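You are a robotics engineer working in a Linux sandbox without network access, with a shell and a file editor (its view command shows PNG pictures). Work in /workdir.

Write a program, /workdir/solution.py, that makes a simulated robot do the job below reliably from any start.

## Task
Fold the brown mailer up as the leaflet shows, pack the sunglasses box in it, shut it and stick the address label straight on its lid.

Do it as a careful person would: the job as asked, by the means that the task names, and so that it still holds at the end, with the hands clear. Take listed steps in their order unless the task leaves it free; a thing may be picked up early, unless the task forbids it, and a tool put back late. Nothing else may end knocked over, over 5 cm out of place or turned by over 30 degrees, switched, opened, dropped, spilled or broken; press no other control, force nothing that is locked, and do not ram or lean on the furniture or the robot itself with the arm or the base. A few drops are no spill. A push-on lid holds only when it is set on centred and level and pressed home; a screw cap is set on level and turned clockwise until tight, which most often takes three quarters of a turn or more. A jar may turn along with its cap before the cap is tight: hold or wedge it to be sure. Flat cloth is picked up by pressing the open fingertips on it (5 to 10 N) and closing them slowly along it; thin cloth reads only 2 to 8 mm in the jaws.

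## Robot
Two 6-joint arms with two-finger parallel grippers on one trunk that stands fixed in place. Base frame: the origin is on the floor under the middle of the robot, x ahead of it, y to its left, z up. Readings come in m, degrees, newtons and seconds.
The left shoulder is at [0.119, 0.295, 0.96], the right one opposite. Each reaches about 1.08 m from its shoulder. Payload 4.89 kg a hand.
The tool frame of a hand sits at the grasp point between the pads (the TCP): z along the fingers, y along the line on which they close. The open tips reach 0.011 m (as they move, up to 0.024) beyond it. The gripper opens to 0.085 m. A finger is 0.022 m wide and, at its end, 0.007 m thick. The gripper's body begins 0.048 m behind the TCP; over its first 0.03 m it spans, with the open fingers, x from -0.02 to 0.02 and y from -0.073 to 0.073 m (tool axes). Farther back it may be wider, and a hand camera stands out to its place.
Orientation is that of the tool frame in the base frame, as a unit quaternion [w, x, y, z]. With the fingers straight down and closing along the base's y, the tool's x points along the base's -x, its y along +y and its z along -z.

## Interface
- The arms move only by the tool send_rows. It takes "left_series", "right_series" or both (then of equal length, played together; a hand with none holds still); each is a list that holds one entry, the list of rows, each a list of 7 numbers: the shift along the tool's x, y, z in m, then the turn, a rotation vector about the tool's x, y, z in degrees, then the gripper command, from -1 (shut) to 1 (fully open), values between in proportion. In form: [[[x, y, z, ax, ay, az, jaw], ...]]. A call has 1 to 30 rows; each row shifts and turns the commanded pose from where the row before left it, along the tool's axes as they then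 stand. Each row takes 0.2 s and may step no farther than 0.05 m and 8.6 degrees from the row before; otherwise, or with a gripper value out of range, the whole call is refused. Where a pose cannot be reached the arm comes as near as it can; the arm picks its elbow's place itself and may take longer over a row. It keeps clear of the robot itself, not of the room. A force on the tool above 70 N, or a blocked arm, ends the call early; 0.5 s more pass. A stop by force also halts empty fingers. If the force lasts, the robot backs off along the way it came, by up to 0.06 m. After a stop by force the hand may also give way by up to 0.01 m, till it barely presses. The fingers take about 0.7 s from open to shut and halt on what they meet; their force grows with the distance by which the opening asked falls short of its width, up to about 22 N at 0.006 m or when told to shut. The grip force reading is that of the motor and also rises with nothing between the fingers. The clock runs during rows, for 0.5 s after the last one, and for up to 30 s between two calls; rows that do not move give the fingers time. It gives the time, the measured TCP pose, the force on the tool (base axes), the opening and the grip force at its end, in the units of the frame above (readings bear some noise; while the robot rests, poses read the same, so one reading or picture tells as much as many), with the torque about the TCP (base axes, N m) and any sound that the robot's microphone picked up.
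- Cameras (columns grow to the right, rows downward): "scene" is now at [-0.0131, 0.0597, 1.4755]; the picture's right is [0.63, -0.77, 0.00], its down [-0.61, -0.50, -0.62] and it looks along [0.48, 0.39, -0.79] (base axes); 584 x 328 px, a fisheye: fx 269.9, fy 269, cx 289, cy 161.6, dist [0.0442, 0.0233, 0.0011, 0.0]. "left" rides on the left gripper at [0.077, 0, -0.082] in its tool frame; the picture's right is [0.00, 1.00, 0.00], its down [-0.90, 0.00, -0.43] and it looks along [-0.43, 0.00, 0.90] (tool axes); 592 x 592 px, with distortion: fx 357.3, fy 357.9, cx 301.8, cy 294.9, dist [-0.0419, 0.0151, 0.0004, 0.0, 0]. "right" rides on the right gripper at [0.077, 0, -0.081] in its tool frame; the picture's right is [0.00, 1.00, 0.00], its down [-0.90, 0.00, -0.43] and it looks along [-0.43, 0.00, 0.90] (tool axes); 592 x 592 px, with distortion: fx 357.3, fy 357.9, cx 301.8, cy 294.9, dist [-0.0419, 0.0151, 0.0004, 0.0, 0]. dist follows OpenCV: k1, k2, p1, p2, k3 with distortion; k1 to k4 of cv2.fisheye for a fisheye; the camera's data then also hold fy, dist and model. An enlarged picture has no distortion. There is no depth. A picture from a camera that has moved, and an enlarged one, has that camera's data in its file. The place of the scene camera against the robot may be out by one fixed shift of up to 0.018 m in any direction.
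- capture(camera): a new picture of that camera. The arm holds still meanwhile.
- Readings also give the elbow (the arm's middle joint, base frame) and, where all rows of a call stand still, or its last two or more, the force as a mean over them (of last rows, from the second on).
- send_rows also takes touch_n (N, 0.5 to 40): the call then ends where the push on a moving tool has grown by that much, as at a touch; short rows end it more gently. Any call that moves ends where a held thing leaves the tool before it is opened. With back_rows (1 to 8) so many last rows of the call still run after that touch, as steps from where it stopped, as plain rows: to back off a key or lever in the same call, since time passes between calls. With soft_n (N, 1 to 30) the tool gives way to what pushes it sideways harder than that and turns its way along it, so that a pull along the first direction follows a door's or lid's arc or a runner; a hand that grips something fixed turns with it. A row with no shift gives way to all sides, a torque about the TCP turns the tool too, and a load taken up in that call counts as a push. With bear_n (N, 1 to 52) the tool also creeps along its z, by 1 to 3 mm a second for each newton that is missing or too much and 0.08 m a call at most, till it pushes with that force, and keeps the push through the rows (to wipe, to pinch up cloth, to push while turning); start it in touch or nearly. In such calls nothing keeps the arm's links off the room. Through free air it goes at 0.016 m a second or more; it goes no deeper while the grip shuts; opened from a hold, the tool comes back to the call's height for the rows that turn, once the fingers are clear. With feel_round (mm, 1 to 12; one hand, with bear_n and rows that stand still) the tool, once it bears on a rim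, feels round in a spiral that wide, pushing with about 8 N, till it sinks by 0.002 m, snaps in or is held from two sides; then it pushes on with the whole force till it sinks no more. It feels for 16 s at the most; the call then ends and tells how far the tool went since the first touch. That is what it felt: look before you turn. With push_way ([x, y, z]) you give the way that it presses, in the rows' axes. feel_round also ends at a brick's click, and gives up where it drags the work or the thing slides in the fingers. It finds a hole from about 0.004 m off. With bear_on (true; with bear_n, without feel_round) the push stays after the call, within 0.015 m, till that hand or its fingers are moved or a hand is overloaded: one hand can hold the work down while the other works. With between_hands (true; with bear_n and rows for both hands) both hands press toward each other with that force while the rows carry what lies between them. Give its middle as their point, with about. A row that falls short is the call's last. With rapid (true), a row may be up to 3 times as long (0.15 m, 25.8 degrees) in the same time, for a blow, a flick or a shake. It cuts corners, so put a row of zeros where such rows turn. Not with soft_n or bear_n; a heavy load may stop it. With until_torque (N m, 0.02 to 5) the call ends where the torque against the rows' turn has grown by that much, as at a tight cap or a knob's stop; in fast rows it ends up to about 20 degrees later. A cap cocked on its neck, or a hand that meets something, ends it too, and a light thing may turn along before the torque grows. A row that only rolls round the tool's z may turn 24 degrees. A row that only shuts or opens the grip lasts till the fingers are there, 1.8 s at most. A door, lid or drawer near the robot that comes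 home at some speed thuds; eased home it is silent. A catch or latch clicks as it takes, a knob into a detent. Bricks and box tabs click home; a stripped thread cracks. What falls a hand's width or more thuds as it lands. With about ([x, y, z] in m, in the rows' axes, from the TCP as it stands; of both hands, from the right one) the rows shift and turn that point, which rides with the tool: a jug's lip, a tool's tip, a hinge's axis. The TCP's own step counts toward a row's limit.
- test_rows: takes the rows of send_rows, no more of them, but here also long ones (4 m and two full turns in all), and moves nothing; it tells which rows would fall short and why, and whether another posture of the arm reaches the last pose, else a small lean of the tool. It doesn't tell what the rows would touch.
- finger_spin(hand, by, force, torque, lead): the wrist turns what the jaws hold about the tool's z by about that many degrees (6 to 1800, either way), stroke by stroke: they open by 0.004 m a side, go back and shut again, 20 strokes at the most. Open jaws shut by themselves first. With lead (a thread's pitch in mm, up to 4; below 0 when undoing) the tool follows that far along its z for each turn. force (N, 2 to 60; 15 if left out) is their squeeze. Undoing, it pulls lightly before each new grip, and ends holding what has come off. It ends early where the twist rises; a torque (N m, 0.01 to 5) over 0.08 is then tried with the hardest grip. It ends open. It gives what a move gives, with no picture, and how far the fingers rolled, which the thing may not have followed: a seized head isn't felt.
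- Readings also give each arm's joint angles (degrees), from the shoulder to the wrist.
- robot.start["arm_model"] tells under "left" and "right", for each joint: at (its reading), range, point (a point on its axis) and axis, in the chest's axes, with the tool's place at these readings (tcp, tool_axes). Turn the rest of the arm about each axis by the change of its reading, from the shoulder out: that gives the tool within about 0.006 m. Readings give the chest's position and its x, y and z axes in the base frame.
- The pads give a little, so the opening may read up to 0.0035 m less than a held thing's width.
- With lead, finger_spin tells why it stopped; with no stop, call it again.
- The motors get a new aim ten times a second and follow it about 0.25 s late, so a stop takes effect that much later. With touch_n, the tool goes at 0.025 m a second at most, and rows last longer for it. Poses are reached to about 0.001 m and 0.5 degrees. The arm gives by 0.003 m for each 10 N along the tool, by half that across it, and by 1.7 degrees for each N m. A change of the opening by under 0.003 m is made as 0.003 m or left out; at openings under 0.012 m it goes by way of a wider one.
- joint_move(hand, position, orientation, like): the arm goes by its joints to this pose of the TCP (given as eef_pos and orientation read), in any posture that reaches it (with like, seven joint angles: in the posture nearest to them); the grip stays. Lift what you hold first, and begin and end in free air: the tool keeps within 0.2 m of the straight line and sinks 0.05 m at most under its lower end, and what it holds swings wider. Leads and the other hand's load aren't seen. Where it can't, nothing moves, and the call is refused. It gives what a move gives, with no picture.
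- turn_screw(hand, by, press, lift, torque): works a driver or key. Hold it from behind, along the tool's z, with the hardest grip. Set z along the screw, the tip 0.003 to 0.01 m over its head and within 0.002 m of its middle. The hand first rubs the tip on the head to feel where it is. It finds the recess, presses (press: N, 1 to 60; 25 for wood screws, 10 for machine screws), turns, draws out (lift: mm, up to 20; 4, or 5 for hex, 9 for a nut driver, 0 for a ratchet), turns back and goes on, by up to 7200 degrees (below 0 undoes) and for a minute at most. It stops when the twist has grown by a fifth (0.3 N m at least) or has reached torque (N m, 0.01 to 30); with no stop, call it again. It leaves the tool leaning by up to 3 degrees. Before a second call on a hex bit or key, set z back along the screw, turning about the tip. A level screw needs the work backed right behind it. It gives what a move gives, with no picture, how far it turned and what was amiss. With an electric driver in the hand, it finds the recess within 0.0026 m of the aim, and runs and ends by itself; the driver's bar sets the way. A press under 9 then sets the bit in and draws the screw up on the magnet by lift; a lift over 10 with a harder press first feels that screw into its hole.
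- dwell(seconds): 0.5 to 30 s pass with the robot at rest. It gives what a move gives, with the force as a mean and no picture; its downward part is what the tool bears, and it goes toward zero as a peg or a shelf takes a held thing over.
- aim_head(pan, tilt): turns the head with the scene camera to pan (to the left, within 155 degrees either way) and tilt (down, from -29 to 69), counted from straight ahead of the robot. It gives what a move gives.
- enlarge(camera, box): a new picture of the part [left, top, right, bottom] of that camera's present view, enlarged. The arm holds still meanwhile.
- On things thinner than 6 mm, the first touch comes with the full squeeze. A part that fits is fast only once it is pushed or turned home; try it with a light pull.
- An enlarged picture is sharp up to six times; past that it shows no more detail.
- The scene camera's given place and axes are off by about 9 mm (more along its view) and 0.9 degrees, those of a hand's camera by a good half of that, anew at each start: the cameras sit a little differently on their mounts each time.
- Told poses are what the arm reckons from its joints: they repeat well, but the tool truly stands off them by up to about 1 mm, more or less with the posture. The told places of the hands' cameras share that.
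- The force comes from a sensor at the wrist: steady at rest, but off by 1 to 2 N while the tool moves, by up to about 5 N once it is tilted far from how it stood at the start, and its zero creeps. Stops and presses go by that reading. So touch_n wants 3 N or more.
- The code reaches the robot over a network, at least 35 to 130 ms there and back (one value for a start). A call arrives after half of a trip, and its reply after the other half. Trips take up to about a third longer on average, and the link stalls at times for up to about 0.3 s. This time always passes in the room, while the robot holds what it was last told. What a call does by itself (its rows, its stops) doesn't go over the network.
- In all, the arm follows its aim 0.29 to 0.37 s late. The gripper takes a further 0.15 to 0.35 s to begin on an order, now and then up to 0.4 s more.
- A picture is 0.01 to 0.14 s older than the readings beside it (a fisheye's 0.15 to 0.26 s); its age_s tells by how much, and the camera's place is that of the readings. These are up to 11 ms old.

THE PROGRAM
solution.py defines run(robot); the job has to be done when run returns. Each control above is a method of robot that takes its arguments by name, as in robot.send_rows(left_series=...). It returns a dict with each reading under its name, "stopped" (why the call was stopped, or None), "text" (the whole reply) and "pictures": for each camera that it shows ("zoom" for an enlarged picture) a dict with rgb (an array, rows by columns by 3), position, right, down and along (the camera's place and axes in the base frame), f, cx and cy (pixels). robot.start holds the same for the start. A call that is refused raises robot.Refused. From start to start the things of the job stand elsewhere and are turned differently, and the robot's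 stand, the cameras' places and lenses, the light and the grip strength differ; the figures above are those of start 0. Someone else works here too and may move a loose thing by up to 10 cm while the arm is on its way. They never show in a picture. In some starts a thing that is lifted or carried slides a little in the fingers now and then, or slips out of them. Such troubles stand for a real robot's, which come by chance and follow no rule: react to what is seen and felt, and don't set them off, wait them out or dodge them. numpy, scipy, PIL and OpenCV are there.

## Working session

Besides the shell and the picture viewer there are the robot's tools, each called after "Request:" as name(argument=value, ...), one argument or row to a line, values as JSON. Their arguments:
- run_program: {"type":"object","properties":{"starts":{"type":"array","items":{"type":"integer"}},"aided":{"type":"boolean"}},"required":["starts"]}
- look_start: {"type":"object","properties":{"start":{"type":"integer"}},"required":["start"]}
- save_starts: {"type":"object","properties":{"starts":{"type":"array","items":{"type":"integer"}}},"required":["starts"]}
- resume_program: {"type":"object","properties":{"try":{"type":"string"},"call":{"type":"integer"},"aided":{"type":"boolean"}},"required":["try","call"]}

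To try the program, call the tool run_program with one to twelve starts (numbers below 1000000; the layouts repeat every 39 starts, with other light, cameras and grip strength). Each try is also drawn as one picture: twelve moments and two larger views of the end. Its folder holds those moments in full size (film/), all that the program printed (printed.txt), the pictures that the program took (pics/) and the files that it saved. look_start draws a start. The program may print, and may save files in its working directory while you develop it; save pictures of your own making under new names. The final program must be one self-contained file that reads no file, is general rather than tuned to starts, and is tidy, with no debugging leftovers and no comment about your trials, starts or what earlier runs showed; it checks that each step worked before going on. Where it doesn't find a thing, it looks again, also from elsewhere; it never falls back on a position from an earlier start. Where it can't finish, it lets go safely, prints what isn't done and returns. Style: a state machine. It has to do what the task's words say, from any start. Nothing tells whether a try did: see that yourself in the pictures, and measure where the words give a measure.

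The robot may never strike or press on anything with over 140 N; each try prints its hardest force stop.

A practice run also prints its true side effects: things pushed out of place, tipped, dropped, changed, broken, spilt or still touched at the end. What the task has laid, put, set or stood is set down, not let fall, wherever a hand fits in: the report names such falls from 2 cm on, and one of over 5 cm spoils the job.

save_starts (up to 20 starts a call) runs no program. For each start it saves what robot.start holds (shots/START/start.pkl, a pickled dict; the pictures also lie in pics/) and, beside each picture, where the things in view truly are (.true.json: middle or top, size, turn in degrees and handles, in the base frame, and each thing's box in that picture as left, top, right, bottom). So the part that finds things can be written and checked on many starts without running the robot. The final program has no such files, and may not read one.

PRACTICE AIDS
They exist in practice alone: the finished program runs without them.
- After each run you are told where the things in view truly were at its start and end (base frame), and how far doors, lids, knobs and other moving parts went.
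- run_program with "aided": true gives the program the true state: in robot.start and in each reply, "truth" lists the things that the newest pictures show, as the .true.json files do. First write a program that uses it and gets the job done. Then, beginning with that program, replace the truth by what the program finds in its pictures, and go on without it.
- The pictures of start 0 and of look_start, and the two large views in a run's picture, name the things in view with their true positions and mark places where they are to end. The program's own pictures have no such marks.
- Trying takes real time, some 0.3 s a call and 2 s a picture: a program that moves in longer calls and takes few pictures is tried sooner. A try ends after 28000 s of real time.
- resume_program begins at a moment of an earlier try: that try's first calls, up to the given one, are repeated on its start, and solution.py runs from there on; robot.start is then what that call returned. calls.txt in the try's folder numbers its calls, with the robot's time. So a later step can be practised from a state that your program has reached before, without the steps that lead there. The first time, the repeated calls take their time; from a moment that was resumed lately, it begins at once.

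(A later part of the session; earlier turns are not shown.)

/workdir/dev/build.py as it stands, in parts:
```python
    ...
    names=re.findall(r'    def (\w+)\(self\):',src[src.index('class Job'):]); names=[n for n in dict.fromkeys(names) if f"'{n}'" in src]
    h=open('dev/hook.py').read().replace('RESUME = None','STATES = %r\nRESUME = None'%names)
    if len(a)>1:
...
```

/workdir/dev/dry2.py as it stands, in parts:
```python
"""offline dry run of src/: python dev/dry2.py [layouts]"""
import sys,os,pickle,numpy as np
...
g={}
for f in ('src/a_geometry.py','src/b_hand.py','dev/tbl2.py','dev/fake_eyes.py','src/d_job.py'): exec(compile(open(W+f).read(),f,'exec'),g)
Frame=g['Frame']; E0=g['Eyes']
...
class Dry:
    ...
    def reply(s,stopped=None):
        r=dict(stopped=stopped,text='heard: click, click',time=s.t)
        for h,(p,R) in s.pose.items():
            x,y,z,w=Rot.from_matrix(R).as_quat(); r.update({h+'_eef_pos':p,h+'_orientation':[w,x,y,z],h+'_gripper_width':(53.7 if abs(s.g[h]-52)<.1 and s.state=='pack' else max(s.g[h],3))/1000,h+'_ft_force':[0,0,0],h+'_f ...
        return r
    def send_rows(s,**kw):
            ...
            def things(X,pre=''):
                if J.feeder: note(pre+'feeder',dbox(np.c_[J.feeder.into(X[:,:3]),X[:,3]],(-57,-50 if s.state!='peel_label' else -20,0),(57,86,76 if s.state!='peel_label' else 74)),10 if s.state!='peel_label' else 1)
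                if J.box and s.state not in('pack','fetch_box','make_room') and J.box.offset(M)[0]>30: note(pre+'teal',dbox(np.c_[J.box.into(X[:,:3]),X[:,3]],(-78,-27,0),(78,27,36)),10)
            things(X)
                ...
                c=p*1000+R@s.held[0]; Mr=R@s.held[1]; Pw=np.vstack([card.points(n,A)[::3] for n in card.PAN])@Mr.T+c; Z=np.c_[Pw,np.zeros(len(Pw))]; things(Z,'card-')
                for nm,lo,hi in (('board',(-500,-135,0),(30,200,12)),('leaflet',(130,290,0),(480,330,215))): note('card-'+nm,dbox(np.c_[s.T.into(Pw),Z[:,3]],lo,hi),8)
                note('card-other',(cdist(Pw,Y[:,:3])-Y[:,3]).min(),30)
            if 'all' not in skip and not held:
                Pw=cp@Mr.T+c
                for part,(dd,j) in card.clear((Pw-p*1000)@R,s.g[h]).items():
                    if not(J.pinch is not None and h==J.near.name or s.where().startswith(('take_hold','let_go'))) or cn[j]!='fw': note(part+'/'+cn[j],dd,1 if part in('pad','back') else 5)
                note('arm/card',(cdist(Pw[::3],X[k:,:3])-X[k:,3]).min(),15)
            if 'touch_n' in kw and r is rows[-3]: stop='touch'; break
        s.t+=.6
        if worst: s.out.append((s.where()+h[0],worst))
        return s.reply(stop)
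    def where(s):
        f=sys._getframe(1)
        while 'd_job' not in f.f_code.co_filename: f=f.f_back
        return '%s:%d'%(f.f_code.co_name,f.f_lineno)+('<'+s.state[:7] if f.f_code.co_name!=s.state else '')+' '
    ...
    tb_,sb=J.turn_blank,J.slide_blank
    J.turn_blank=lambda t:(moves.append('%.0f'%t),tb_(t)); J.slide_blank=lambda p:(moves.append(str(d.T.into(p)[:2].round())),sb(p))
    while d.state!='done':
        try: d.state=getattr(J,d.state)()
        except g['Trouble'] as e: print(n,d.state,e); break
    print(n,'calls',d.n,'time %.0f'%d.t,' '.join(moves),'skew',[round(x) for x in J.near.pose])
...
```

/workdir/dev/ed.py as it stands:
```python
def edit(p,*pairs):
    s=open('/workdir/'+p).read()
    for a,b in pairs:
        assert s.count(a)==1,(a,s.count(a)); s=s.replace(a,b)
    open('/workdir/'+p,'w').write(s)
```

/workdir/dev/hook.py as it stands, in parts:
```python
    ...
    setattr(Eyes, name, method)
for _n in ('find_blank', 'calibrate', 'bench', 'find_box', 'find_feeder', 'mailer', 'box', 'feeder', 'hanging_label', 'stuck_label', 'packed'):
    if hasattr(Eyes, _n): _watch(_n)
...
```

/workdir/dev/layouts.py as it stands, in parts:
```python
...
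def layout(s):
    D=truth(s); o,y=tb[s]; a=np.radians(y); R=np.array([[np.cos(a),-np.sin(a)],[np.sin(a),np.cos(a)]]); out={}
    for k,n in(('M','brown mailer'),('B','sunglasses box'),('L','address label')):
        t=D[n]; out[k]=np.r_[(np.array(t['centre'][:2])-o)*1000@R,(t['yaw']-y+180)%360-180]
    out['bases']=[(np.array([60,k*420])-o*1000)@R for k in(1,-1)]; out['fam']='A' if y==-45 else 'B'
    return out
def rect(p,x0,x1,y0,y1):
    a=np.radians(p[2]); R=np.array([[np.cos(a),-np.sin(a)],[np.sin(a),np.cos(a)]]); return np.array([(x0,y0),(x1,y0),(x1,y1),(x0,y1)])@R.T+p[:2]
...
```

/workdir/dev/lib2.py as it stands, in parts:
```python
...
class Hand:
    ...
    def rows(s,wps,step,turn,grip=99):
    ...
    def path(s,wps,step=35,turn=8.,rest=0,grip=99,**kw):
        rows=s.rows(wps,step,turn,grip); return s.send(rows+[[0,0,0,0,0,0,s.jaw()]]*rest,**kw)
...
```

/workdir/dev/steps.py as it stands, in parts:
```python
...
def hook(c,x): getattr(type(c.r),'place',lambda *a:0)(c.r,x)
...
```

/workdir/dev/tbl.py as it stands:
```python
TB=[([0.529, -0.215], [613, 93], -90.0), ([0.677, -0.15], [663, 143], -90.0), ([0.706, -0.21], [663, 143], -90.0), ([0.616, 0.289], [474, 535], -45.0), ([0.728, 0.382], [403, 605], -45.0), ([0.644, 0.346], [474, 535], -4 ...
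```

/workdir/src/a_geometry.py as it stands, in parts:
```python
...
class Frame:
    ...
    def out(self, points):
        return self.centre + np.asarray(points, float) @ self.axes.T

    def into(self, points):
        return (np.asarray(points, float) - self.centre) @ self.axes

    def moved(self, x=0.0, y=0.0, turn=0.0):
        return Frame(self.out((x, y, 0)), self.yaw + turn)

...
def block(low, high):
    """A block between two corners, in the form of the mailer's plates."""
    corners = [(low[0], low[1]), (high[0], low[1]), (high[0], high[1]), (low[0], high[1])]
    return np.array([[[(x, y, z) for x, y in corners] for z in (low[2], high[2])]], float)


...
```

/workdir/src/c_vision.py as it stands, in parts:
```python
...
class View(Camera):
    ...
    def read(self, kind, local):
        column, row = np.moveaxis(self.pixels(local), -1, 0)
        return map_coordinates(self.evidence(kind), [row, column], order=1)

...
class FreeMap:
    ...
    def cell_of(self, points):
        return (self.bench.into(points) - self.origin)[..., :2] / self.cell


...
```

```bash
cd /workdir && cat dev/dry.py dev/vis.py dev/replay.py dev/data.py
```

```text
"""offline dry run: python dev/dry.py '<body>' [layouts]  -> worst reach / clearances per call"""
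import sys,os,re,pickle,numpy as np
sys.path.insert(0,'/workdir/dev'); from kin import Arm; import card
from scipy.spatial.transform import Rotation as Rot
from scipy.spatial.distance import cdist
os.chdir('/tmp')
tb=pickle.load(open('/workdir/dev/tb.pkl','rb'))
def tipz(g): return -32.6+np.sqrt(57.2**2-(g/2-5.5)**2)
def box(x,y,b,n=3):
    return np.array([(i,j,-k) for i in np.linspace(*x,n) for j in np.linspace(*y,n) for k in np.linspace(*b,n)])
FIX=np.vstack([box((-58,-30),(-20,20),(83,125)),box((65,100),(-14,14),(83,120)),box((20,65),(-12,12),(100,120)),box((-21,21),(-44,44),(48,100),4)]+[[(38*np.cos(a),38*np.sin(a),-b) for a in np.arange(0,6.28,.5) for b in (100,120,140)]])
def grip(g):
    t=tipz(g); P=[FIX]; k=g/85
    for b,y,x in ((-t,g/2+7,11),(-t+7,g/2+13.5,11),(-t+37,g/2+20,11),(25+10*k,30+48*k,15),(45,48+30*k,18),(65,66+12*k,18),(80+15*k,55+23*k,21)):
        P.append([(i*x,j*y,-b) for i in(-1,0,1) for j in(-1,1)])
    P.append([(i*11,j*g/2,t-d) for i in(-1,1) for j in(-1,1) for d in(0,18,37)])
    return np.vstack(P)
def seg(a,b,r,n=6): return np.c_[np.linspace(a,b,n),np.full(n,r)]
def body(h,p,R,g):
    p=p*1000; z=R[:,2]; W=p-242*z; sg=1 if h=='left' else -1; S0=np.array([60,420*sg,960.]); D=W-S0
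    a=np.arctan2(D[1],D[0])+sg*np.arcsin(min(1,133/np.hypot(*D[:2]))); rad=np.array([np.cos(a),np.sin(a),0]); lat=-sg*np.array([-np.sin(a),np.cos(a),0])
    d=np.cross(lat,z)*sg; sw=np.linalg.norm(d); d=-d/sw; W1=W+99.7*d; x,y=(W1-S0)@rad,(W1-S0)[2]; L=np.hypot(x,y)
    Lc=np.clip(L,40,816.9); el=180-np.degrees(np.arccos((425**2+392**2-Lc**2)/2/425/392)); sh=np.arctan2(y,x)+np.arccos((425**2+Lc**2-392**2)/2/425/Lc)
    E=S0+425*(rad*np.cos(sh)+np.array([0,0,np.sin(sh)]))+6*lat; F=W1-127*lat
    roll=np.degrees(np.arctan2(np.cross(d,R[:,0])@z,d@R[:,0])); G=p+grip(g)@R.T
    C=np.vstack([seg(S0+138*lat,E+131*lat,60,10),seg(E+150*lat,E-10*lat,60,4),seg(E,F,42,12),seg(F-20*lat,W1,42),seg(W1+20*d,W,42),seg(W-20*z,W+100*z,42),seg(S0-[0,0,100],S0+[0,0,10],62,3)])
    return np.vstack([np.c_[G,np.zeros(len(G))],C]),len(G),dict(reach=817-L,elbow=164-el,shoulder=95+90-np.degrees(sh),roll=175-abs(roll),wrist=np.degrees(np.arcsin(min(sw,1))))
def dbox(X,lo,hi):
    d=np.maximum(np.array(lo)-X[:,:3],X[:,:3]-np.array(hi)); return (np.linalg.norm(np.maximum(d,0),axis=1)+np.minimum(d.max(1),0)-X[:,3]).min()
class Dry:
    class Refused(Exception): pass
    def __init__(s,n):
        s.start=dict(pickle.load(open(f'/workdir/shots/{n}/start.pkl','rb'))); o,y=tb[n]; a=np.radians(y)
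        s.TR=Rot.from_euler('z',a).as_matrix(); s.To=np.array([o[0]*1000,o[1]*1000,740]); s.arm={h:Arm(h) for h in('left','right')}
        s.q={h:np.array(s.start[h+'_joint angles'])[[0,1,3,4,5,6]] for h in s.arm}; s.g={h:85. for h in s.arm}
        s.pose={h:s.arm[h].fk(s.q[h])[:2] for h in s.arm}; s.n=0; s.score=(99,''); s.m=[277,-132,0]; s.yaw=y; s.out=[]; s.t=0; s.lid=False
        s.B={h:body(h,*s.pose[h],85) for h in s.arm}; s.start=s.reply()
    def reply(s,stopped=None):
        c=(s.To+s.TR@s.m)/1000; r=dict(stopped=stopped,text='',time=s.t,truth=[dict(name='brown mailer',centre=c,yaw=s.yaw)])
        r['pictures']={'scene':dict(position=np.array([0,0,1.5]),right=[0,-1,0],down=[-1,0,0],along=[0,0,-1],dist=[0,0],cx=0,cy=0,f=100,rgb=np.zeros((300,500,3)))}
        for h,(p,R) in s.pose.items():
            x,y,z,w=Rot.from_matrix(R).as_quat(); r.update({h+'_eef_pos':p,h+'_orientation':[w,x,y,z],h+'_gripper_width':s.g[h]/1000,h+'_ft_force':[0,0,0],h+'_ft_torque':[0,0,0]})
        return r
    held=None
    def place(s,G):
        if isinstance(G,str):
            p,R=s.pose[G]; s.held=(G,R.T@(s.To+s.TR@s.m-p*1000),R.T@Rot.from_euler('z',s.yaw,degrees=True).as_matrix()); return
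        s.m=list((G.c-s.To)@s.TR); s.yaw=G.yaw; s.held=None
    A=None; skip=()
    def set(s,skip='',**A):
        s.A={**(s.A or {}),**A}; P=[(n,card.points(n,s.A)) for n in card.PAN if n not in skip.split() and not(n=='base' or n[1:] in('ow','wt','iw') and not s.A.get(n[0]+'ow'))]
        s.cp=np.vstack([p for n,p in P]); s.cn=sum([[n]*len(p) for n,p in P],[])
    def capture(s,**k): s.n+=1; return s.reply()
    enlarge=dwell=aim_head=capture
    def send_rows(s,**kw):
        s.n+=1; worst={}; stop=None
        def note(k,v,lim):
            s.score=min(s.score,(v-lim,k))
            if v<lim: worst[k]=min(v,worst.get(k,1e9))
        hs=[h for h in s.arm if h+'_series' in kw]
        for i in range(len(kw[hs[0]+'_series'][0])):
            s.t+=.2
            for h in hs:
                r=kw[h+'_series'][0][i]; p,R=s.pose[h]; assert np.linalg.norm(r[:3])<=.05 and np.linalg.norm(r[3:6])<=8.6,(s.n,r)
                p,R=p+R@r[:3],R@Rot.from_rotvec(r[3:6],degrees=True).as_matrix(); s.g[h]=(r[6]+1)*42.5; s.pose[h]=p,R
                s.B[h]=X,k,J=body(h,p,R,s.g[h])
                for nm,lim in(('reach',8),('elbow',3),('shoulder',4),('roll',5),('wrist',15)): note(nm,J[nm],lim)
                Y=s.B['left' if h=='right' else 'right'][0]
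                note('arms',(cdist(X[:,:3],Y[:,:3])-X[:,3:]-Y[:,3]).min(),35)
                note('slab',dbox(np.vstack([X[:k],X[k+14:-3]]),(-200,-520,0),(170,520,800)),40)
                note('self',(cdist(X[:k,:3],X[k:k+26,:3])-X[k:k+26,3]).min(),25)
                T=np.c_[(X[:,:3]-s.To)@s.TR,X[:,3]]
                for nm,lo,hi,lim in (('table',(-500,-162,-40),(730,420,0),-1),('board',(-500,-135,0),(30,200,12),5),('parts',(-400,-100,0),(10,200,55),10),('temples',(-200,120,0),(10,190,145),15),('label',(480,10,0),(720,260,78),10),('teal',(520,-155,0),(730,110,36),4),('wall',(728,-2000,-700),(900,900,2000),20)): note(nm,dbox(T,lo,hi),lim)
                T2=T.copy(); T2[:,1]-=.33*np.clip(T[:,2],0,215); note('leaflet',dbox(T2,(130,290,0),(480,330,215)),15)
                if s.held and s.held[0]==h:
                    s.m=list((p*1000+R@s.held[1]-s.To)@s.TR); Q=R@s.held[2]; s.yaw=np.degrees(np.arctan2(Q[1,0],Q[0,0]))
                    if s.A is not None:
                        Pw=np.vstack([card.poly(n,s.A) for n in card.PAN])@Q.T+s.To+s.TR@s.m; Tc=np.c_[(Pw-s.To)@s.TR,np.zeros(len(Pw))]
                        for nm,lo,hi in (('board',(-500,-135,0),(30,200,12)),('label',(480,10,0),(720,260,78)),('teal',(500,-155,0),(730,110,36)),('leaflet',(130,290,0),(480,330,215))): note('card-'+nm,dbox(Tc,lo,hi),10)
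                        note('card-other',(cdist(Pw,Y[:,:3])-Y[:,3]).min(),30)
                if s.A is not None:
                    c=s.To+s.TR@s.m; Mr=Rot.from_euler('z',s.yaw,degrees=True).as_matrix(); Pw=s.cp@Mr.T+c
                    for part,(dd,j) in card.clear((Pw-p*1000)@R,s.g[h]).items(): note(part+'/'+s.cn[j],dd,2 if part in('pad','back') else 7)
                    D=cdist(Pw[::3],X[k:,:3])-X[k:,3]; note('arm/card',D.min(),15)
                if 'touch_n' in kw and T[:k,2].min()<3.5: stop='touch'
            if stop: break
        s.t+=.6
        if worst:
            f=sys._getframe(1)
            while f.f_code.co_name in('send','path','fly','air','to','still','pin','draw','park'): f=f.f_back
            s.out.append(('%s:%d'%(f.f_code.co_name,f.f_lineno-s.line0)+hs[0][0],worst))
        return s.reply(stop)
if __name__=='__main__':
    lib=''.join(open('/workdir/dev/'+f).read() for f in('lib2.py','tbl.py')); src=lib+open('/workdir/dev/steps.py').read(); Dry.line0=lib.count('\n')
    res={}
    for n in map(int,sys.argv[2:] or (2,31,8,4,22,35,11,17)):
        g={}; exec(src,g); g['d']=d=Dry(n); g['c']=g['Ctx'](d); g['c'].L.park(); g['c'].R.park(); d.out=[]; g['c'].T=g['Frame'](d.To,d.yaw); exec(sys.argv[1],g)
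        for k,w in d.out:
            for a,v in w.items(): e=res.setdefault(k,{}).setdefault(a,{}); e[n]=min(v,e.get(n,1e9))
    print('calls',d.n,'time %.0f'%d.t)
    for k,w in res.items(): print(k,'; '.join('%s %.0f(%s)'%(a,min(e.values()),','.join(map(str,sorted(e,key=e.get)[:3]))+'+'*(len(e)>3)) for a,e in w.items()))
"""offline vision bench"""
import sys,time; sys.path.insert(0,'/workdir/dev')
from data import *; from layouts import truth,tb
for _f in ('a_geometry','b_hand','c_vision'): exec(compile(open(f'/workdir/src/{_f}.py').read(),_f,'exec'))
np.set_printoptions(precision=1,suppress=True,linewidth=220)
class Stub:
    def __init__(s,n): s.start=pickle.load(open(f'/workdir/shots/{n%39}/start.pkl','rb'))
def TF(t): return Frame(np.array(t['centre'])*1000,t['yaw'])
def FR(p): return Frame(np.array(p[1]),p[2])
def err(F,T,per=360): return np.r_[T.into(F.centre)[:2],wrap(F.yaw-T.yaw,per)]
def eyes_for(n): return Eyes(Rig(Stub(n)))
import re,os
def widths(path):
    W={'l':[(0,85.)],'r':[(0,85.)]}
    for line in open(os.path.dirname(os.path.dirname(path))+'/log.txt'):
        m=re.match(r'(\d+) t\d+ \S* ([lr]) \d+ tip .* w([\d.]+)',line)
        if m: W[m[2]].append((int(m[1]),float(m[3])))
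    return W
def views_of(E,shots,dedupe=True):
    out=[]; shots=[s for s in shots if 'path' in s]
    if not shots: return []
    W=widths(shots[0]['path'])
    for i,s in enumerate(shots):
        if dedupe and not s['zoom'] and i+1<len(shots) and shots[i+1]['zoom'] and shots[i+1]['camera']==s['camera']: continue
        p=picture(s['path']); r=s['readings']
        if 'left_eef_pos' not in r:
            r={}
            for h in('left','right'):
                o=min((t for t in shots if t['camera']==h),key=lambda t:abs(t['call']-s['call']+.4)); q=json.load(open(o['path']+'.json')); _,pl,tu=E.mounts[h]
                ax=np.array([q['right'],q['down'],q['along']]).T@tu.T; x,y,z,w=Rotation.from_matrix(ax).as_quat()
                r.update({h+'_eef_pos':np.array(q['position'])-ax@pl/1000,h+'_orientation':[w,x,y,z],h+'_gripper_width':[w for c,w in W[h[0]] if c<=s['call']][-1]/1000})
        E.rig.readings=r; v=E.view(s['camera'],p); v.rgb=p['rgb']; out.append(v)
    return out
def draw(v,solids,kind=None,mask=True):
    im=v.rgb.copy()
    if mask: im[v.hidden>0]=im[v.hidden>0]//2+np.array([60,0,60],np.uint8)
    l=v.local(solids); pl,n=outline(l,5,8); P=pl(l)
    if kind: i,o=v.contrast(kind,P,n,4); col=[(0,255,0) if a>0 and b<0 else (255,255,0) if a==0 or b==0 else (255,0,0) for a,b in zip(i,o)]
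    for k,p in enumerate(v.pixels(P)): cv2.circle(im,(int(p[0]*16),int(p[1]*16)),22,col[k] if kind else (0,255,0),-1,cv2.LINE_AA,4)
    return im
SHORT={'front':'fw','back':'bw','lid':'lid','tuck':'tuck'}; TN={'front':'front wall','back':'back wall','lid':'lid','tuck':'tuck flap'}
for s_,n_ in ((-1,'left'),(1,'right')):
    for k_,v_,c_ in (('front ear','front ear','fe'),('back ear','back ear','be'),('outer','outer wall','ow'),('top','wall top','wt'),('inner','inner wall','iw'),('wing','lid wing','wing')): TN[k_,s_]=n_+' '+v_; SHORT[k_,s_]=n_[0]+c_
def tfolds(l): return {k:l['truth'].get('brown mailer '+n,{}).get('now',0) for k,n in TN.items()}
def calibrated(L,n):
    E=eyes_for(n); l=[l for l in L if l['kind']=='calibrate'][0]; V_=views_of(E,l['shots']); cnt=lambda c:sum(v.name==c for v in V_); near=max(('left','right'),key=cnt)
    V_=[v for v in V_ if v.name==near]+[v for v in V_ if v.name!=near]; M=E.calibrate(V_,TF(truth(n%39)['brown mailer']).moved(10,5,1)); return E,V_,M
_fit=Eyes.fit
def _f2(s,*a,**k): r=_fit(s,*a,**k); s.shares=getattr(s,'shares',[])+[round(float(r[1]),2)]; return r
Eyes.fit=_f2
exec(open('/workdir/dev/vis.py').read())
verbose='-v' in sys.argv
for learn in ((1,) if verbose else (0,1)):
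  for run,n,last in (('043_start11',11,41),('043_start31',31,18),('042_start0',0,30),('042_start8',8,18)):
    L=load(run); E,_,M=calibrated(L,n); ER=[]
    if not learn: E.learn=lambda f:None
    for i,l in enumerate(L[5:last],5):
        V_=views_of(E,l['shots']); E.around=lambda *a,**k:V_; E.shares=[]; t0=time.time()
        if not V_: continue
        if l['kind']=='mailer':
            f0={k:l['args'][1].get(k,0) for k in CREASES}; F,f=E.mailer(FR(l['args'][0]),f0); T=TF(l['truth']['brown mailer']); tf=tfolds(l); ER.append(err(F,T))
            if verbose: print(i,l['where'].split('<')[1].split(':')[0],err(F,T),E.shares,' '.join('%s%.0f/%.0f(%.0f)'%(SHORT[k],f[k],tf[k],f0[k]) for k in CREASES if abs(f[k]-tf[k])>3.5))
        elif l['kind'] in('box','feeder'):
            F=getattr(E,l['kind'])(FR(l['args'][0])); print('  ',l['kind'],err(F,TF(l['truth']['sunglasses box' if l['kind']=='box' else 'address label']),180),E.shares)
    ER=np.array(ER); print(learn,run,'cal',err(M,TF(truth(n)['brown mailer'])),'rms',np.sqrt((ER**2).mean(0)).round(2).tolist(),'max',abs(ER).max(0))
"""recorded looks: load(run) -> list of dict(kind, where, args, truth, shots=[dict(camera, zoom, readings, pic)])"""
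import pickle,glob,json,cv2,numpy as np
def picture(path):
    d=json.load(open(path+'.json')); d['rgb']=cv2.imread(path+'.png')[...,::-1].copy(); return d
def load(run):
    R,=glob.glob(f'/workdir/runs/{run}'); L=pickle.load(open(R+'/looks.pkl','rb'))
    F=sorted((f[:-4] for f in glob.glob(R+'/pics/*.png') if '/000_' not in f),key=lambda f:int(f.split('/')[-1].split('_')[0]))
    for s,f in zip([s for l in L for s in l['shots']],F): s['path']=f; assert f.endswith('zoom' if s['zoom'] else s['camera']),(f,s['camera'])
    return L
def sheet(ims,cols,size,path='/tmp/m.png'):
    T=[]
    for im,txt in ims:
        k=size/max(im.shape[:2]); im=cv2.resize(im,None,fx=k,fy=k,interpolation=cv2.INTER_AREA); t=np.zeros((size,size,3),np.uint8); t[:im.shape[0],:im.shape[1]]=im[:size,:size]
        cv2.putText(t,txt,(2,11),0,.38,(255,255,0),1); T.append(t)
    T+=[np.zeros_like(T[0])]*(-len(T)%cols); cv2.imwrite(path,np.vstack([np.hstack(T[i:i+cols]) for i in range(0,len(T),cols)])[...,::-1])
```

```bash
cd /workdir && python - <<'E'
import sys; sys.path.insert(0,'dev')
from ed import edit
s=open('dev/dry2.py').read()
a=s.index("for f in ('src/a_geometry.py'"); b=s.index("KEY={")
s=s[:a]+'''for f in ('src/a_geometry.py','src/b_hand.py','src/c_vision.py','src/d_job.py'): exec(compile(open(W+f).read(),f,'exec'),g)
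Frame=g['Frame']; block=g['block']; import cv2
class Eyes:
    def __init__(s,rig): s.rig=rig; s.T={t['name']:Frame(np.array(t['centre'])*1000,t['yaw']) for t in rig.readings['truth'] if 'yaw' in t and 'centre' in t}
    def around(s,*a,**k): return []
    def find_blank(s): return s.T['brown mailer']
    def calibrate(s,v,f): return f
    def bench(s,v,f): return s.rig.robot.T.moved(747,-166)
    def find_box(s,*a): return s.rig.robot.job.box or s.T['sunglasses box']
    def find_feeder(s,*a): return s.T['address label']
    def mailer(s,f,folds,*a): return f,folds
    def box(s,f): return f
    feeder=box
    def posed(s,name,kind,solids,place,axes,*a,**k): return place,axes
    def shows(s,*a): return 1
class FreeMap(g['FreeMap']):
    def __init__(F,bench,views,known):
        F.bench=bench; T=bench.moved(-747,166); c=np.zeros((200,240),np.uint8)
        for P in (T.out(block((-500,-135,0),(30,420,1))[0,0]),T.out(block((0,290,0),(900,600,1))[0,0])): cv2.fillPoly(c,[F.cell_of(P).astype(np.int32)],1)
        F.cells=c==0
g['Eyes']=Eyes; g['FreeMap']=FreeMap
'''+s[b:]
s=s.replace("s.state=='pack' else max","s.state in('pack','pick_box') else max").replace("s.state not in('pack','fetch_box','make_room')","s.state not in('pack','fetch_box','make_room','pick_box')")
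s=s.replace("if 'touch_n' in kw and r is rows[-3]: stop='touch'; break","if 'touch_n' in kw and s.where().startswith(('shove','hold_down','slide','lift_back','roll')) and r is rows[-3]: stop='force changed by'; break")
s=s.replace("('wall',(728,","('wall',(735,").replace("(-500,-162,-40),(730,420,0)","(-500,-166,-30),(747,420,0)")
s=s.replace("J.turn_blank=lambda t:(moves.append('%.0f'%t),tb_(t)); J.slide_blank=lambda p:(moves.append(str(d.T.into(p)[:2].round())),sb(p))","J.turn_blank=lambda t,r:(moves.append('%.0f'%t),tb_(t,r)); J.slide_blank=lambda p,r:(moves.append(str(J.bench.into(p)[:2].round())),sb(p,r))")
s=s.replace("        try: d.state=getattr(J,d.state)()\n","        if d.state not in g['STAGING'].values(): J.step=d.state\n        try: d.state=getattr(J,d.state)()\n")
open('dev/dry2.py','w').write(s)
edit('dev/hook.py',("'hanging_label', 'stuck_label', 'packed'","'posed', 'shows'"))
E
time python dev/dry2.py 2 11
```

```text
The label lies 0.0 degrees from straight.
2 calls 232 time 665 -4 [-470.   35.] skew [200, 0, 0]
The label lies 0.0 degrees from straight.
11 calls 229 time 664 [-470.   35.] skew [175, 0, 0]
hold_down:214<raise_f r table -2(2)
hold_down:214<raise_f l table -2(11)
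over_box:269<pick_bo l reach -5(11)
lift_back:374 l table -3(2)
lift_back:374 r table -3(11)
raise_front:440 l slab 36(2)
raise_front:452 r block/rwing 5(2)
raise_front:452 l block/lwing 5(11)
take_hold:466<present r link/lwing 4(2)
take_hold:466<present l link/rwing 4(11)
take_hold:468<present r link/lwing -6(2)
take_hold:468<present l link/rwing -6(11)
take_hold:470<present r link/lwing -1(2)
take_hold:470<present l link/rwing -1(11)
let_go:479<face_fr r link/lwing -2(2)
let_go:479<face_fr l link/rwing -2(11)
let_go:480<face_fr r link/lwing -5(2)
let_go:480<face_fr l link/rwing -5(11)
let_go:482<face_fr r link/lwing -3(2)
let_go:482<face_fr l link/rwing -3(11)
fold_ears:535 r arms 24(11)
raise_side:559 l slab 16(2)
raise_side:560 l slab 35(2)
roll_side:581 l slab 32(2)
roll_side:582 l slab 37(2); arms 18(2)
roll_side:582 r arms 18(11)
roll_side:586 l arms 24(2)
roll_side:586 r arms 24(11)
crease_tuck:625 l link/rwing 4(2)
crease_tuck:625 r link/lwing 4(11)
fold_wing:653 l link/lid -1(2); pad/lid 1(2)
fold_wing:653 r link/lid -1(11); pad/lid 1(11)
fold_wing:654 l pad/lid 1(2); link/lid -1(2)
fold_wing:654 r pad/lid 1(11); link/lid -1(11)
face_front:678 r link/lwing -1(2)
face_front:678 l link/rwing -1(11)
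pick_box:705 l reach 6(11)
pack:744 r link/tuck -5(2)
pack:744 l link/tuck -5(11)
pack:745 r link/tuck -4(2); arm/card 8(2); link/lid 1(2); link/fw -2(2)
pack:745 l link/tuck -4(11); arm/card 8(11); link/lid 1(11); link/fw -2(11)
pack:749 r link/lid -2(2); arm/card 8(2)
pack:749 l link/lid -2(11); arm/card 8(11)
pack:750 r link/fw -0(2); arm/card 9(2); link/lid 4(2); pad/fw 1(2)
pack:750 l link/fw -0(11); arm/card 9(11); link/lid 4(11); pad/fw 1(11)
shut:775 l reach -13(11)
shut:776 l reach -6(11)
shut:780 r pad/fw -2(2)
shut:780 l pad/fw -2(11)
peel_label:817 l arms 24(11)
peel_label:819 l arms 21(11)
peel_label:824 l arms 28(11)
real	0m14.523s
user	0m14.382s
sys	0m0.106s
```

```bash
cd /workdir && grep -n -A22 "def take_hold" /tmp/d_job_old.py; grep -n -A45 "def pack" /tmp/d_job_old.py; cat dev/card.py
```

```text
304:    def take_hold(self):
305-        """Pinch the front wall with the near hand, away from the side that is to be worked on."""
306-        hand = self.near
307-        spot, pose = np.array([-self.side * 48, -59, 29.0]), sided(self.side, 0, 14, 0)
308-        back = wristward(pose)
309-        hand.lead_with()
310-        self.hover(hand, hand.above(150), (spot + back * 120 - V * 18, pose, 40))
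311-        hand.fly((spot + back * 50 - V * 4,), (spot,))
312-        hand.grip(0)
313-        self.pinch = pose
314-        if not 1.2 < hand.width < 6:
315-            raise Trouble('the front wall is not between the fingers')
316-
317-    def let_go(self):
318-        hand, spot, pose = self.near, self.near.tip, self.pinch
319-        hand.move((spot + UP,))
320-        hand.grip(30)
321-        self.pinch = None
322-        hand.fly((spot + wristward(pose) * 50,), (spot + wristward(pose) * 120 - V * 18,))
323-
324-    def carry(self, goal, way=0, detour=0):
325-        """Slide the held mailer to a new frame, turning it the given way round."""
326-        spot, pose, start = self.near.tip, self.pinch, self.mailer
504:    def pack(self):
505-        hand = self.near
506-        self.rig.frame = self.bench
507-
508-        def across_box():
509-            turn = self.box.yaw - self.bench.yaw
510-            return attitude(hand.easiest(turn, turn + 180))
511-
512-        hand.lead_with()
513-        hand.fly(hand.above(260))
514-        top = self.over_box(lambda top: (top + UP * 170, across_box(), 80))
515-        hand.fly((top + UP * 30, across_box()), (top - UP * 14,))
516-        for gap in (58, 55, 52):
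517-            hand.grip(gap, wait=0.6)
518-        if hand.width < 52.7:
519-            raise Trouble('the sunglasses box is not between the fingers')
520-        self.rig.frame = self.mailer
521-        pose = attitude(hand.easiest(0, 180), 13, 270)
522-
523-        def box_at(v, z):
524-            return np.array([0, v, z + 18 * cosd(13) + 27 * sind(13)]) + wristward(pose) * 4, pose
525-
526-        hand.carrying = True
527-        hand.fly(hand.above(130), step=20)
528-        hand.fly(((170, -170, 135),), box_at(-150, 105), step=25)
529-        self.look()
530-        hand.fly(box_at(-110, 110), box_at(-24, 72), step=20)
531-        hand.move(box_at(-20, 55), box_at(2, 20), box_at(7, 3.5), step=6, wait=0.4)
532-        hand.carrying = False
533-        hand.grip(62, wait=0.4)
534-        hand.fly(box_at(0, 22), box_at(-18, 42), box_at(-40, 65), box_at(-90, 130), step=15)
535-        self.box = self.mailer
536-        self.look()
537-        return 'shut'
538-
539-    def shut(self):
540-        """Bring the lid down, bend the tuck flap in behind the front wall and press the lid home."""
541-        hand, helper, side = self.near, self.far, self.far.side
542-
543-        def leaning(angle):
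544-            return attitude(90 - 90 * hand.side, angle, 90)
545-
546-        def on_lid(lid, lean, gap=0):
547-            face = np.array([0, cosd(lid), sind(lid)])
548-            into = -hand.finger * tool_axes(leaning(lean))[:, 1] @ face
549-            return astride_tuck(lid, 0, 0)[0] + face * 7 * max(0, into, -into * (gap < 10)), leaning(lean), gap
import numpy as np, cv2
from scipy.spatial.transform import Rotation as Rot
def mir(P): return P+[(-u,v) for u,v in P[::-1]]
def mirv(P): return P+[(u,-v) for u,v in P[::-1]]
PAN={'base':(None,None,None,mir([(98.3,-59),(98.3,59)])),
 'fw':('base',(0,-59),(-1,0),mir([(0,-111),(8,-114),(11,-122),(95,-122),(95,-59)])),
 'bw':('base',(0,59),(1,0),mir([(95,59),(95,121.7)])),
 'lid':('bw',(0,121.7),(1,0),mir([(87.3,121.7),(87.3,236.6)])),
 'tuck':('lid',(0,236.6),(1,0),mir([(83,236.6),(83,276),(77,290),(63,296)]))}
for k,s in(('l',-1),('r',1)):
    m=lambda P:[(s*u,v) for u,v in P]
    for n,f in(('f',-1),('b',1)): PAN[k+n+'e']=(n+'w',(s*95,0),(0,-s),m([(u,f*v) for u,v in[(95,62.5),(150,62.5),(150,105),(123,119.5),(95,119.5)]]))
    PAN[k+'ow']=('base',(s*98.3,0),(0,-s),m(mirv([(98.3,60.5),(161.3,60.5)])))
    PAN[k+'wt']=(k+'ow',(s*161.3,0),(0,-s),m(mirv([(161.3,56),(168.3,56)])))
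    PAN[k+'iw']=(k+'wt',(s*168.3,0),(0,-s),m(mirv([(168.3,55),(230.5,53.5)])))
    PAN[k+'wing']=('lid',(s*87.3,0),(0,-s),m([(87.3,125),(90,125),(115,135),(130,153),(142,175),(142,215),(90,232),(87.3,232)]))
def pose(n,A):
    par,p,ax,_=PAN[n]
    if par is None: return np.eye(3),np.zeros(3)
    R,t=pose(par,A); p=np.array([*p,1.5]); r=Rot.from_rotvec(np.array([*ax,0.])*A.get(n,0),degrees=True).as_matrix()
    return R@r,t+R@(p-r@p)
def poly(n,A):
    R,t=pose(n,A); P=np.array(PAN[n][3],float); return np.c_[P,np.full(len(P),1.5)]@R.T+t
def _pts(P):
    P=np.array(P,np.float32); E=np.vstack([np.linspace(a,b,int(np.hypot(*(b-a))/5)+2) for a,b in zip(P,np.roll(P,-1,0))])
    G=[(x,y) for x in np.arange(P[:,0].min(),P[:,0].max(),9) for y in np.arange(P[:,1].min(),P[:,1].max(),9) if cv2.pointPolygonTest(P,(float(x),float(y)),False)>0]
    Q=np.vstack([E,np.reshape(G,(-1,2))]); return np.c_[Q,np.full(len(Q),1.5)]
PTS={n:_pts(v[3]) for n,v in PAN.items()}
def points(n,A): R,t=pose(n,A); return PTS[n]@R.T+t
def parts(g):
    t=-32.6+np.sqrt(57.2**2-(g/2-5.5)**2); k=g/85; h=g/2
    B=[('pad',(-11,h,-t),(11,h+7,-t+37.5)),('back',(-7.3,h+7,-t+6),(7.3,h+13.5,-t+38)),('body',(-21,-44,62),(21,44,100)),('body',(-20,-20,48),(20,20,70)),
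       ('block',(-58,-20,83),(-30,20,125)),('cam',(65,-14,83),(100,14,120)),('cam',(20,-12,100),(65,12,120))]
    b0=-t+37.5; bs=np.linspace(b0,80+15*k,9)
    for a,b in zip(bs,bs[1:]):
        m=(a+b)/2; y=np.interp(m,(b0,25+10*k,45,65,80+15*k),(h+20,30+48*k,48+30*k,66+12*k,55+23*k)); yi=np.interp(m,(b0,50),(h,5)); x=np.interp(m,(15,35,70),(15,18,20))
        B.append(('link',(-x,yi,a),(x,y,b)))
    return B
def clear(Q,g):
    """Q: points in tool frame -> {part: (distance, index)}"""
    X=np.c_[Q[:,0],abs(Q[:,1]),-Q[:,2]]; out={}
    def note(n,d):
        D=np.linalg.norm(np.maximum(d,0),axis=1)+np.minimum(d.max(1),0); i=D.argmin(); out[n]=min(out.get(n,(1e9,0)),(D[i]-1.5,i))
    for n,lo,hi in parts(g): note(n,np.maximum(np.array(lo)-X,X-np.array(hi)))
    note('wrist',np.c_[np.hypot(X[:,0],X[:,1])-np.where(X[:,2]>140,42,38),np.maximum(95-X[:,2],X[:,2]-290)])
    return out
```

```bash
cd /workdir && time python dev/dry2.py 31 8 4 3 22 35 17 27 0 12 25 19 9 | cut -c1-190
```

```text
The label lies 0.0 degrees from straight.
31 calls 238 time 683 [-471.   51.] -10 [-470.   35.] skew [205, 0, 0]
The label lies 0.0 degrees from straight.
8 calls 244 time 692 [-464.   60.] 10 [-470.   35.] skew [203, 0, 0]
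The label lies 0.0 degrees from straight.
4 calls 244 time 693 [-474.   42.] -12 [-470.   35.] skew [195, 0, 0]
The label lies 0.0 degrees from straight.
3 calls 300 time 820 [-399.   94.] -35 -10 [-400.   84.] -10 [-416.  192.] -10 [-431.  149.] [-421.   39.] -10 [-434.   36.] -10 [-457.   41.] -29 [-470.   35.] skew [203, 0, 0]
The label lies 0.0 degrees from straight.
22 calls 265 time 746 [-400.  118.] -35 [-395.   49.] -20 [-415.   54.] -35 -10 [-470.   35.] skew [178, 0, 0]
The label lies 0.0 degrees from straight.
35 calls 233 time 667 6 [-470.   35.] skew [172, 0, 0]
The label lies 0.0 degrees from straight.
17 calls 291 time 789 [-415.  192.] -10 [-420.  160.] [-420.   40.] -10 [-424.   37.] -10 [-457.   32.] -20 [-470.   39.] -13 [-470.   35.] skew [182, 0, 0]
The label lies 0.0 degrees from straight.
27 calls 239 time 686 [-474.   39.] -19 [-470.   35.] skew [178, 0, 0]
The label lies 0.0 degrees from straight.
0 calls 260 time 732 [-486.  138.] 10 [-473.   94.] 10 [-440.  130.] 32 [-470.   35.] skew [175, 0, 0]
The label lies 0.0 degrees from straight.
12 calls 274 time 764 [-398.  129.] -20 [-402.   57.] -10 [-417.   44.] -10 [-431.   31.] -35 -7 [-470.   35.] skew [178, 0, 0]
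The label lies 0.0 degrees from straight.
25 calls 244 time 690 [-466.   43.] -10 [-470.   35.] skew [199, 0, 0]
The label lies 0.0 degrees from straight.
19 calls 274 time 764 [-404.   89.] -10 [-409.   87.] -10 [-433.   33.] -20 [-467.   32.] -21 [-470.   35.] skew [203, 0, 0]
The label lies 0.0 degrees from straight.
9 calls 265 time 742 [-483.   33.] 10 [-470.   69.] 10 [-448.   43.] 27 [-470.   35.] skew [172, 0, 0]
hover:198<align r arms 28(3)
hover:198<align l reach -6(9)
hold_down:214<raise_f r table -2(31,4+)
hold_down:214<raise_f l table -2(35,27+)
shove_box:283<make_ro l arms -3(17); reach 8(9)
shove_box:284<make_ro l arms -0(17); reach -36(9)
turn_blank:344<align r temples 6(3)
turn_blank:346<align r temples -3(3)
turn_blank:346<align l temples -2(17)
turn_blank:348<align r temples 5(3)
turn_blank:348<align l temples -2(17)
lift_back:374 l table -3(31,8+)
lift_back:374 r table -3(35,27+)
raise_front:440 l slab 36(31)
raise_front:452 r block/rwing 5(19,4+)
raise_front:452 l block/lwing 5(0,35+)
take_hold:466<present r link/lwing 4(31,4+)
take_hold:466<present l link/rwing 4(22,12+)
take_hold:468<present r link/lwing -6(31,8+)
take_hold:468<present l link/rwing -6(9,27+)
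take_hold:470<present r link/lwing -1(19,25+)
take_hold:470<present l link/rwing -1(0,35+)
let_go:479<face_fr r link/lwing -2(3,19+)
let_go:479<face_fr l link/rwing -2(0,9+)
let_go:480<face_fr r link/lwing -5(31,4+)
let_go:480<face_fr l link/rwing -5(9,12+)
let_go:482<face_fr r link/lwing -3(8,31+)
let_go:482<face_fr l link/rwing -3(22,35+)
fold_ears:532 r arms 14(17,12+)
fold_ears:534 r arms 26(17,12+)
fold_ears:535 l slab 38(31)
fold_ears:535 r arms 20(17,12+); reach 6(17)
fold_ears:536 r arms 26(17,12+)
raise_side:559 l slab 15(31,3+)
raise_side:559 r slab 28(12,27+)
raise_side:560 l slab 29(31)
roll_side:581 l slab 21(31)
roll_side:582 l slab 26(31); arms 18(4,19+)
roll_side:582 r arms 18(35,27+); reach 4(17)
roll_side:586 l arms 24(19,31+)
roll_side:586 r arms 24(27,17+); reach 6(17)
roll_side:606 r reach 5(17)
crease_tuck:625 l link/rwing 4(8,31+)
crease_tuck:625 r link/lwing 4(0,12+)
fold_wing:653 l link/lid -1(19,4+); pad/lid 1(19,4+)
fold_wing:653 r link/lid -1(12,22+); pad/lid 1(22,12+)
fold_wing:654 l pad/lid 1(19,4+); link/lid -1(19,4+)
fold_wing:654 r pad/lid 1(12,22+); link/lid -1(22,12+)
face_front:678 r link/lwing -1(19,25+)
face_front:678 l link/rwing -1(0,27+)
pack:738 r TEAL/feeder -10(8,3+); feeder -17(3)
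pack:739 r TEAL/feeder 7(3,4)
pack:744 r link/tuck -5(25,4+)
pack:744 l link/tuck -5(35,17+)
pack:745 r link/tuck -4(31,4+); arm/card 8(31,4+); link/lid 1(25,31+); link/fw -2(31,19+)
pack:745 l link/tuck -4(35,12+); arm/card 8(12,0+); link/lid 1(35,0+); link/fw -2(22,12+)
pack:749 r link/lid -2(25,31+); arm/card 8(31,4+)
pack:749 l link/lid -2(35,0+); arm/card 8(12,0+)
pack:750 r link/fw -0(31,19+); arm/card 9(4,31+); link/lid 4(4,31+); pad/fw 1(25,3+)
pack:750 l link/fw -0(12,22+); arm/card 9(12,0+); link/lid 4(12,17+); pad/fw 1(9,17+)
shut:775 r reach -7(19,3+)
shut:776 r reach -0(19,3+)
shut:780 r pad/fw -2(3,8+)
shut:780 l pad/fw -2(12,22+)
peel_label:819 r wall 19(8)
peel_label:819 l arms 15(0,12+)
peel_label:824 l arms 17(0,12+)
peel_label:825 l arms 23(12,22+)
peel_label:826 l arms 27(0)
real	1m52.724s
user	1m48.941s
sys	0m1.425s
```

```bash
cd /workdir && grep -n "_PLACE = \|ZONE\|BLANK_ROOM =" /tmp/d_job_old.py | head; python - <<'E'
import sys; sys.path.insert(0,'dev')
from layouts import *
np.set_printoptions(precision=0,suppress=True,linewidth=200)
o=np.array([747,-166])
for s in sorted(range(39),key=lambda s:layout(s)['fam']):
    l=layout(s); b=rect(l['B'],-77.5,77.5,-27,27)-o
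    print(s,l['fam'],'M',l['M']-[*o,0],'B',l['B']-[*o,0],'xmin %.0f xmax %.0f ymin %.0f'%(b[:,0].min(),b[:,0].max(),b[:,1].min()),'F',l['L']-[*o,0],l['bases'][l['fam']=='B']-o)
E
```

```text
55:OVERHANG_PLACE = (-451, 30)
56:SIDE_PLACE = (-466, 97)
57:PACKING_PLACE = (-425, 150)
58:PICKING_PLACE = (-198, 85)
59:BLANK_ROOM = -198
63:LABEL_PLACE = np.array([15.0, 1.5, 65.0])
0 A M [-526.  148.  -52.] B [-149.  119.  -67.] xmin -205 xmax -94 ymin 37 F [-95. 262.  -4.] [-908. -207.]
1 A M [-403.  160.   58.] B [-136.  136.  -45.] xmin -210 xmax -62 ymin 62 F [-133.  331.   37.] [-859. -207.]
5 A M [-473.  184.  -22.] B [-118.  198.   19.] xmin -200 xmax -36 ymin 147 F [-191.  339.  -29.] [-958. -208.]
6 A M [-472.  160.  -19.] B [-125.  117. -164.] xmin -207 xmax -44 ymin 70 F [-137.  254.   35.] [-859. -207.]
7 A M [-473.  154.  -16.] B [-92. 127. -57.] xmin -156 xmax -27 ymin 47 F [-121.  264.    3.] [-958. -208.]
9 A M [-493.  153.  -47.] B [-158.  158.  154.] xmin -239 xmax -76 ymin 100 F [-152.  336.  -17.] [-958. -208.]
11 A M [-442.  174.    0.] B [-121.  130.  157.] xmin -203 xmax -39 ymin 75 F [-197.  305.   22.] [-958. -258.]
12 A M [-368.  249.   82.] B [-142.  149.  -48.] xmin -214 xmax -70 ymin 73 F [-140.  289.    0.] [-859. -207.]
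13 A M [-396.  163.   39.] B [-105.  117. -152.] xmin -186 xmax -24 ymin 56 F [-141.  317.    5.] [-859. -207.]
14 A M [-440.  162.   15.] B [-52. 129. -98.] xmin -89 xmax -14 ymin 48 F [-193.  317.  -22.] [-958. -208.]
16 A M [-415.  148.    6.] B [-114.  130.   41.] xmin -190 xmax -38 ymin 59 F [-211.  372.  -17.] [-908. -207.]
17 A M [-405.  262.   63.] B [-188.   83.   11.] xmin -270 xmax -107 ymin 41 F [-155.  223.  -25.] [-858. -258.]
20 A M [-437.  120.   14.] B [-125.  121.  -48.] xmin -197 xmax -53 ymin 45 F [-154.  292.  -32.] [-909. -258.]
21 A M [-420.  144.  -18.] B [-130.  119.  -46.] xmin -203 xmax -56 ymin 44 F [-147.  354.  -32.] [-908. -207.]
22 A M [-360.  238.  100.] B [-91.  95. -82.] xmin -128 xmax -53 ymin 15 F [-140.  289.    0.] [-859. -207.]
24 A M [-439.  115.   -4.] B [-111.   85. -165.] xmin -192 xmax -29 ymin 39 F [-90. 271.  17.] [-908. -207.]
26 A M [-466.  127.  -18.] B [-110.  124.   76.] xmin -155 xmax -65 ymin 43 F [-149.  342.  -17.] [-958. -208.]
27 A M [-374.  119.   19.] B [-104.   70.  -15.] xmin -185 xmax -22 ymin 24 F [-216.  348.   32.] [-859. -207.]
32 A M [-466.  160.   -8.] B [-121.   92.   30.] xmin -201 xmax -40 ymin 30 F [-120.  304.   18.] [-858. -258.]
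33 A M [-473.   96.    2.] B [-104.  199.  -89.] xmin -132 xmax -75 ymin 121 F [-217.  266.   -4.] [-958. -208.]
34 A M [-425.  124.   28.] B [-121.  144. -140.] xmin -198 xmax -44 ymin 74 F [-190.  288.  -25.] [-859. -207.]
35 A M [-473.   92.   -6.] B [-117.  116.   86.] xmin -149 xmax -85 ymin 37 F [-171.  317.   17.] [-958. -208.]
36 A M [-409.  238.   82.] B [-128.  124.  116.] xmin -186 xmax -69 ymin 42 F [-171.  325.   12.] [-859. -207.]
37 A M [-421.  141.   10.] B [-149.  115. -101.] xmin -190 xmax -107 ymin 34 F [-201.  271.    1.] [-958. -208.]
38 A M [-421.  175.   26.] B [-123.  148.   57.] xmin -188 xmax -58 ymin 68 F [-178.  342.  -11.] [-908. -207.]
2 B M [-439.   82.    4.] B [-129.  161.   71.] xmin -180 xmax -78 ymin 79 F [-136.  324.   17.] [-234. -387.]
3 B M [-369.  194.  114.] B [-89. 107. -87.] xmin -120 xmax -58 ymin 28 F [-147.  231.   -2.] [-184. -437.]
4 B M [-454.  132.   12.] B [-160.   40.  171.] xmin -241 xmax -79 ymin 1 F [-107.  217.   -7.] [-284. -437.]
8 B M [-454.  180.  -10.] B [-171.   78.   23.] xmin -253 xmax -89 ymin 23 F [-155.  289.   25.] [-184. -437.]
10 B M [-424.  146.   12.] B [-150.  159.   76.] xmin -195 xmax -105 ymin 77 F [-159.  317.   34.] [-234. -387.]
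15 B M [-468.  220.   36.] B [-132.  126.   73.] xmin -180 xmax -84 ymin 44 F [-112.  320.   36.] [-284. -437.]
18 B M [-407.  126.   28.] B [-123.  130. -168.] xmin -204 xmax -42 ymin 87 F [-172.  294.   -4.] [-234. -437.]
19 B M [-394.  209.   61.] B [-159.  148.  -18.] xmin -241 xmax -77 ymin 98 F [-126.  289.   11.] [-184. -437.]
23 B M [-455.  199.   28.] B [-121.  101.  145.] xmin -200 xmax -42 ymin 34 F [-150.  359.   -9.] [-184. -437.]
25 B M [-456.  153.   10.] B [-162.  106. -156.] xmin -244 xmax -80 ymin 50 F [-144.  318.  -17.] [-234. -437.]
28 B M [-389.  150.   31.] B [-121.  139.  -42.] xmin -197 xmax -45 ymin 67 F [-90. 283.   2.] [-234. -387.]
29 B M [-421.  249.   61.] B [-144.  153.  -49.] xmin -215 xmax -73 ymin 77 F [-120.  327.   -3.] [-234. -437.]
30 B M [-425.  140.   10.] B [-128.  135.  126.] xmin -195 xmax -61 ymin 56 F [-121.  297.  -19.] [-234. -437.]
31 B M [-471.  171.   10.] B [-122.   94.  -35.] xmin -201 xmax -43 ymin 27 F [-140.  305.   -7.] [-184. -387.]
```

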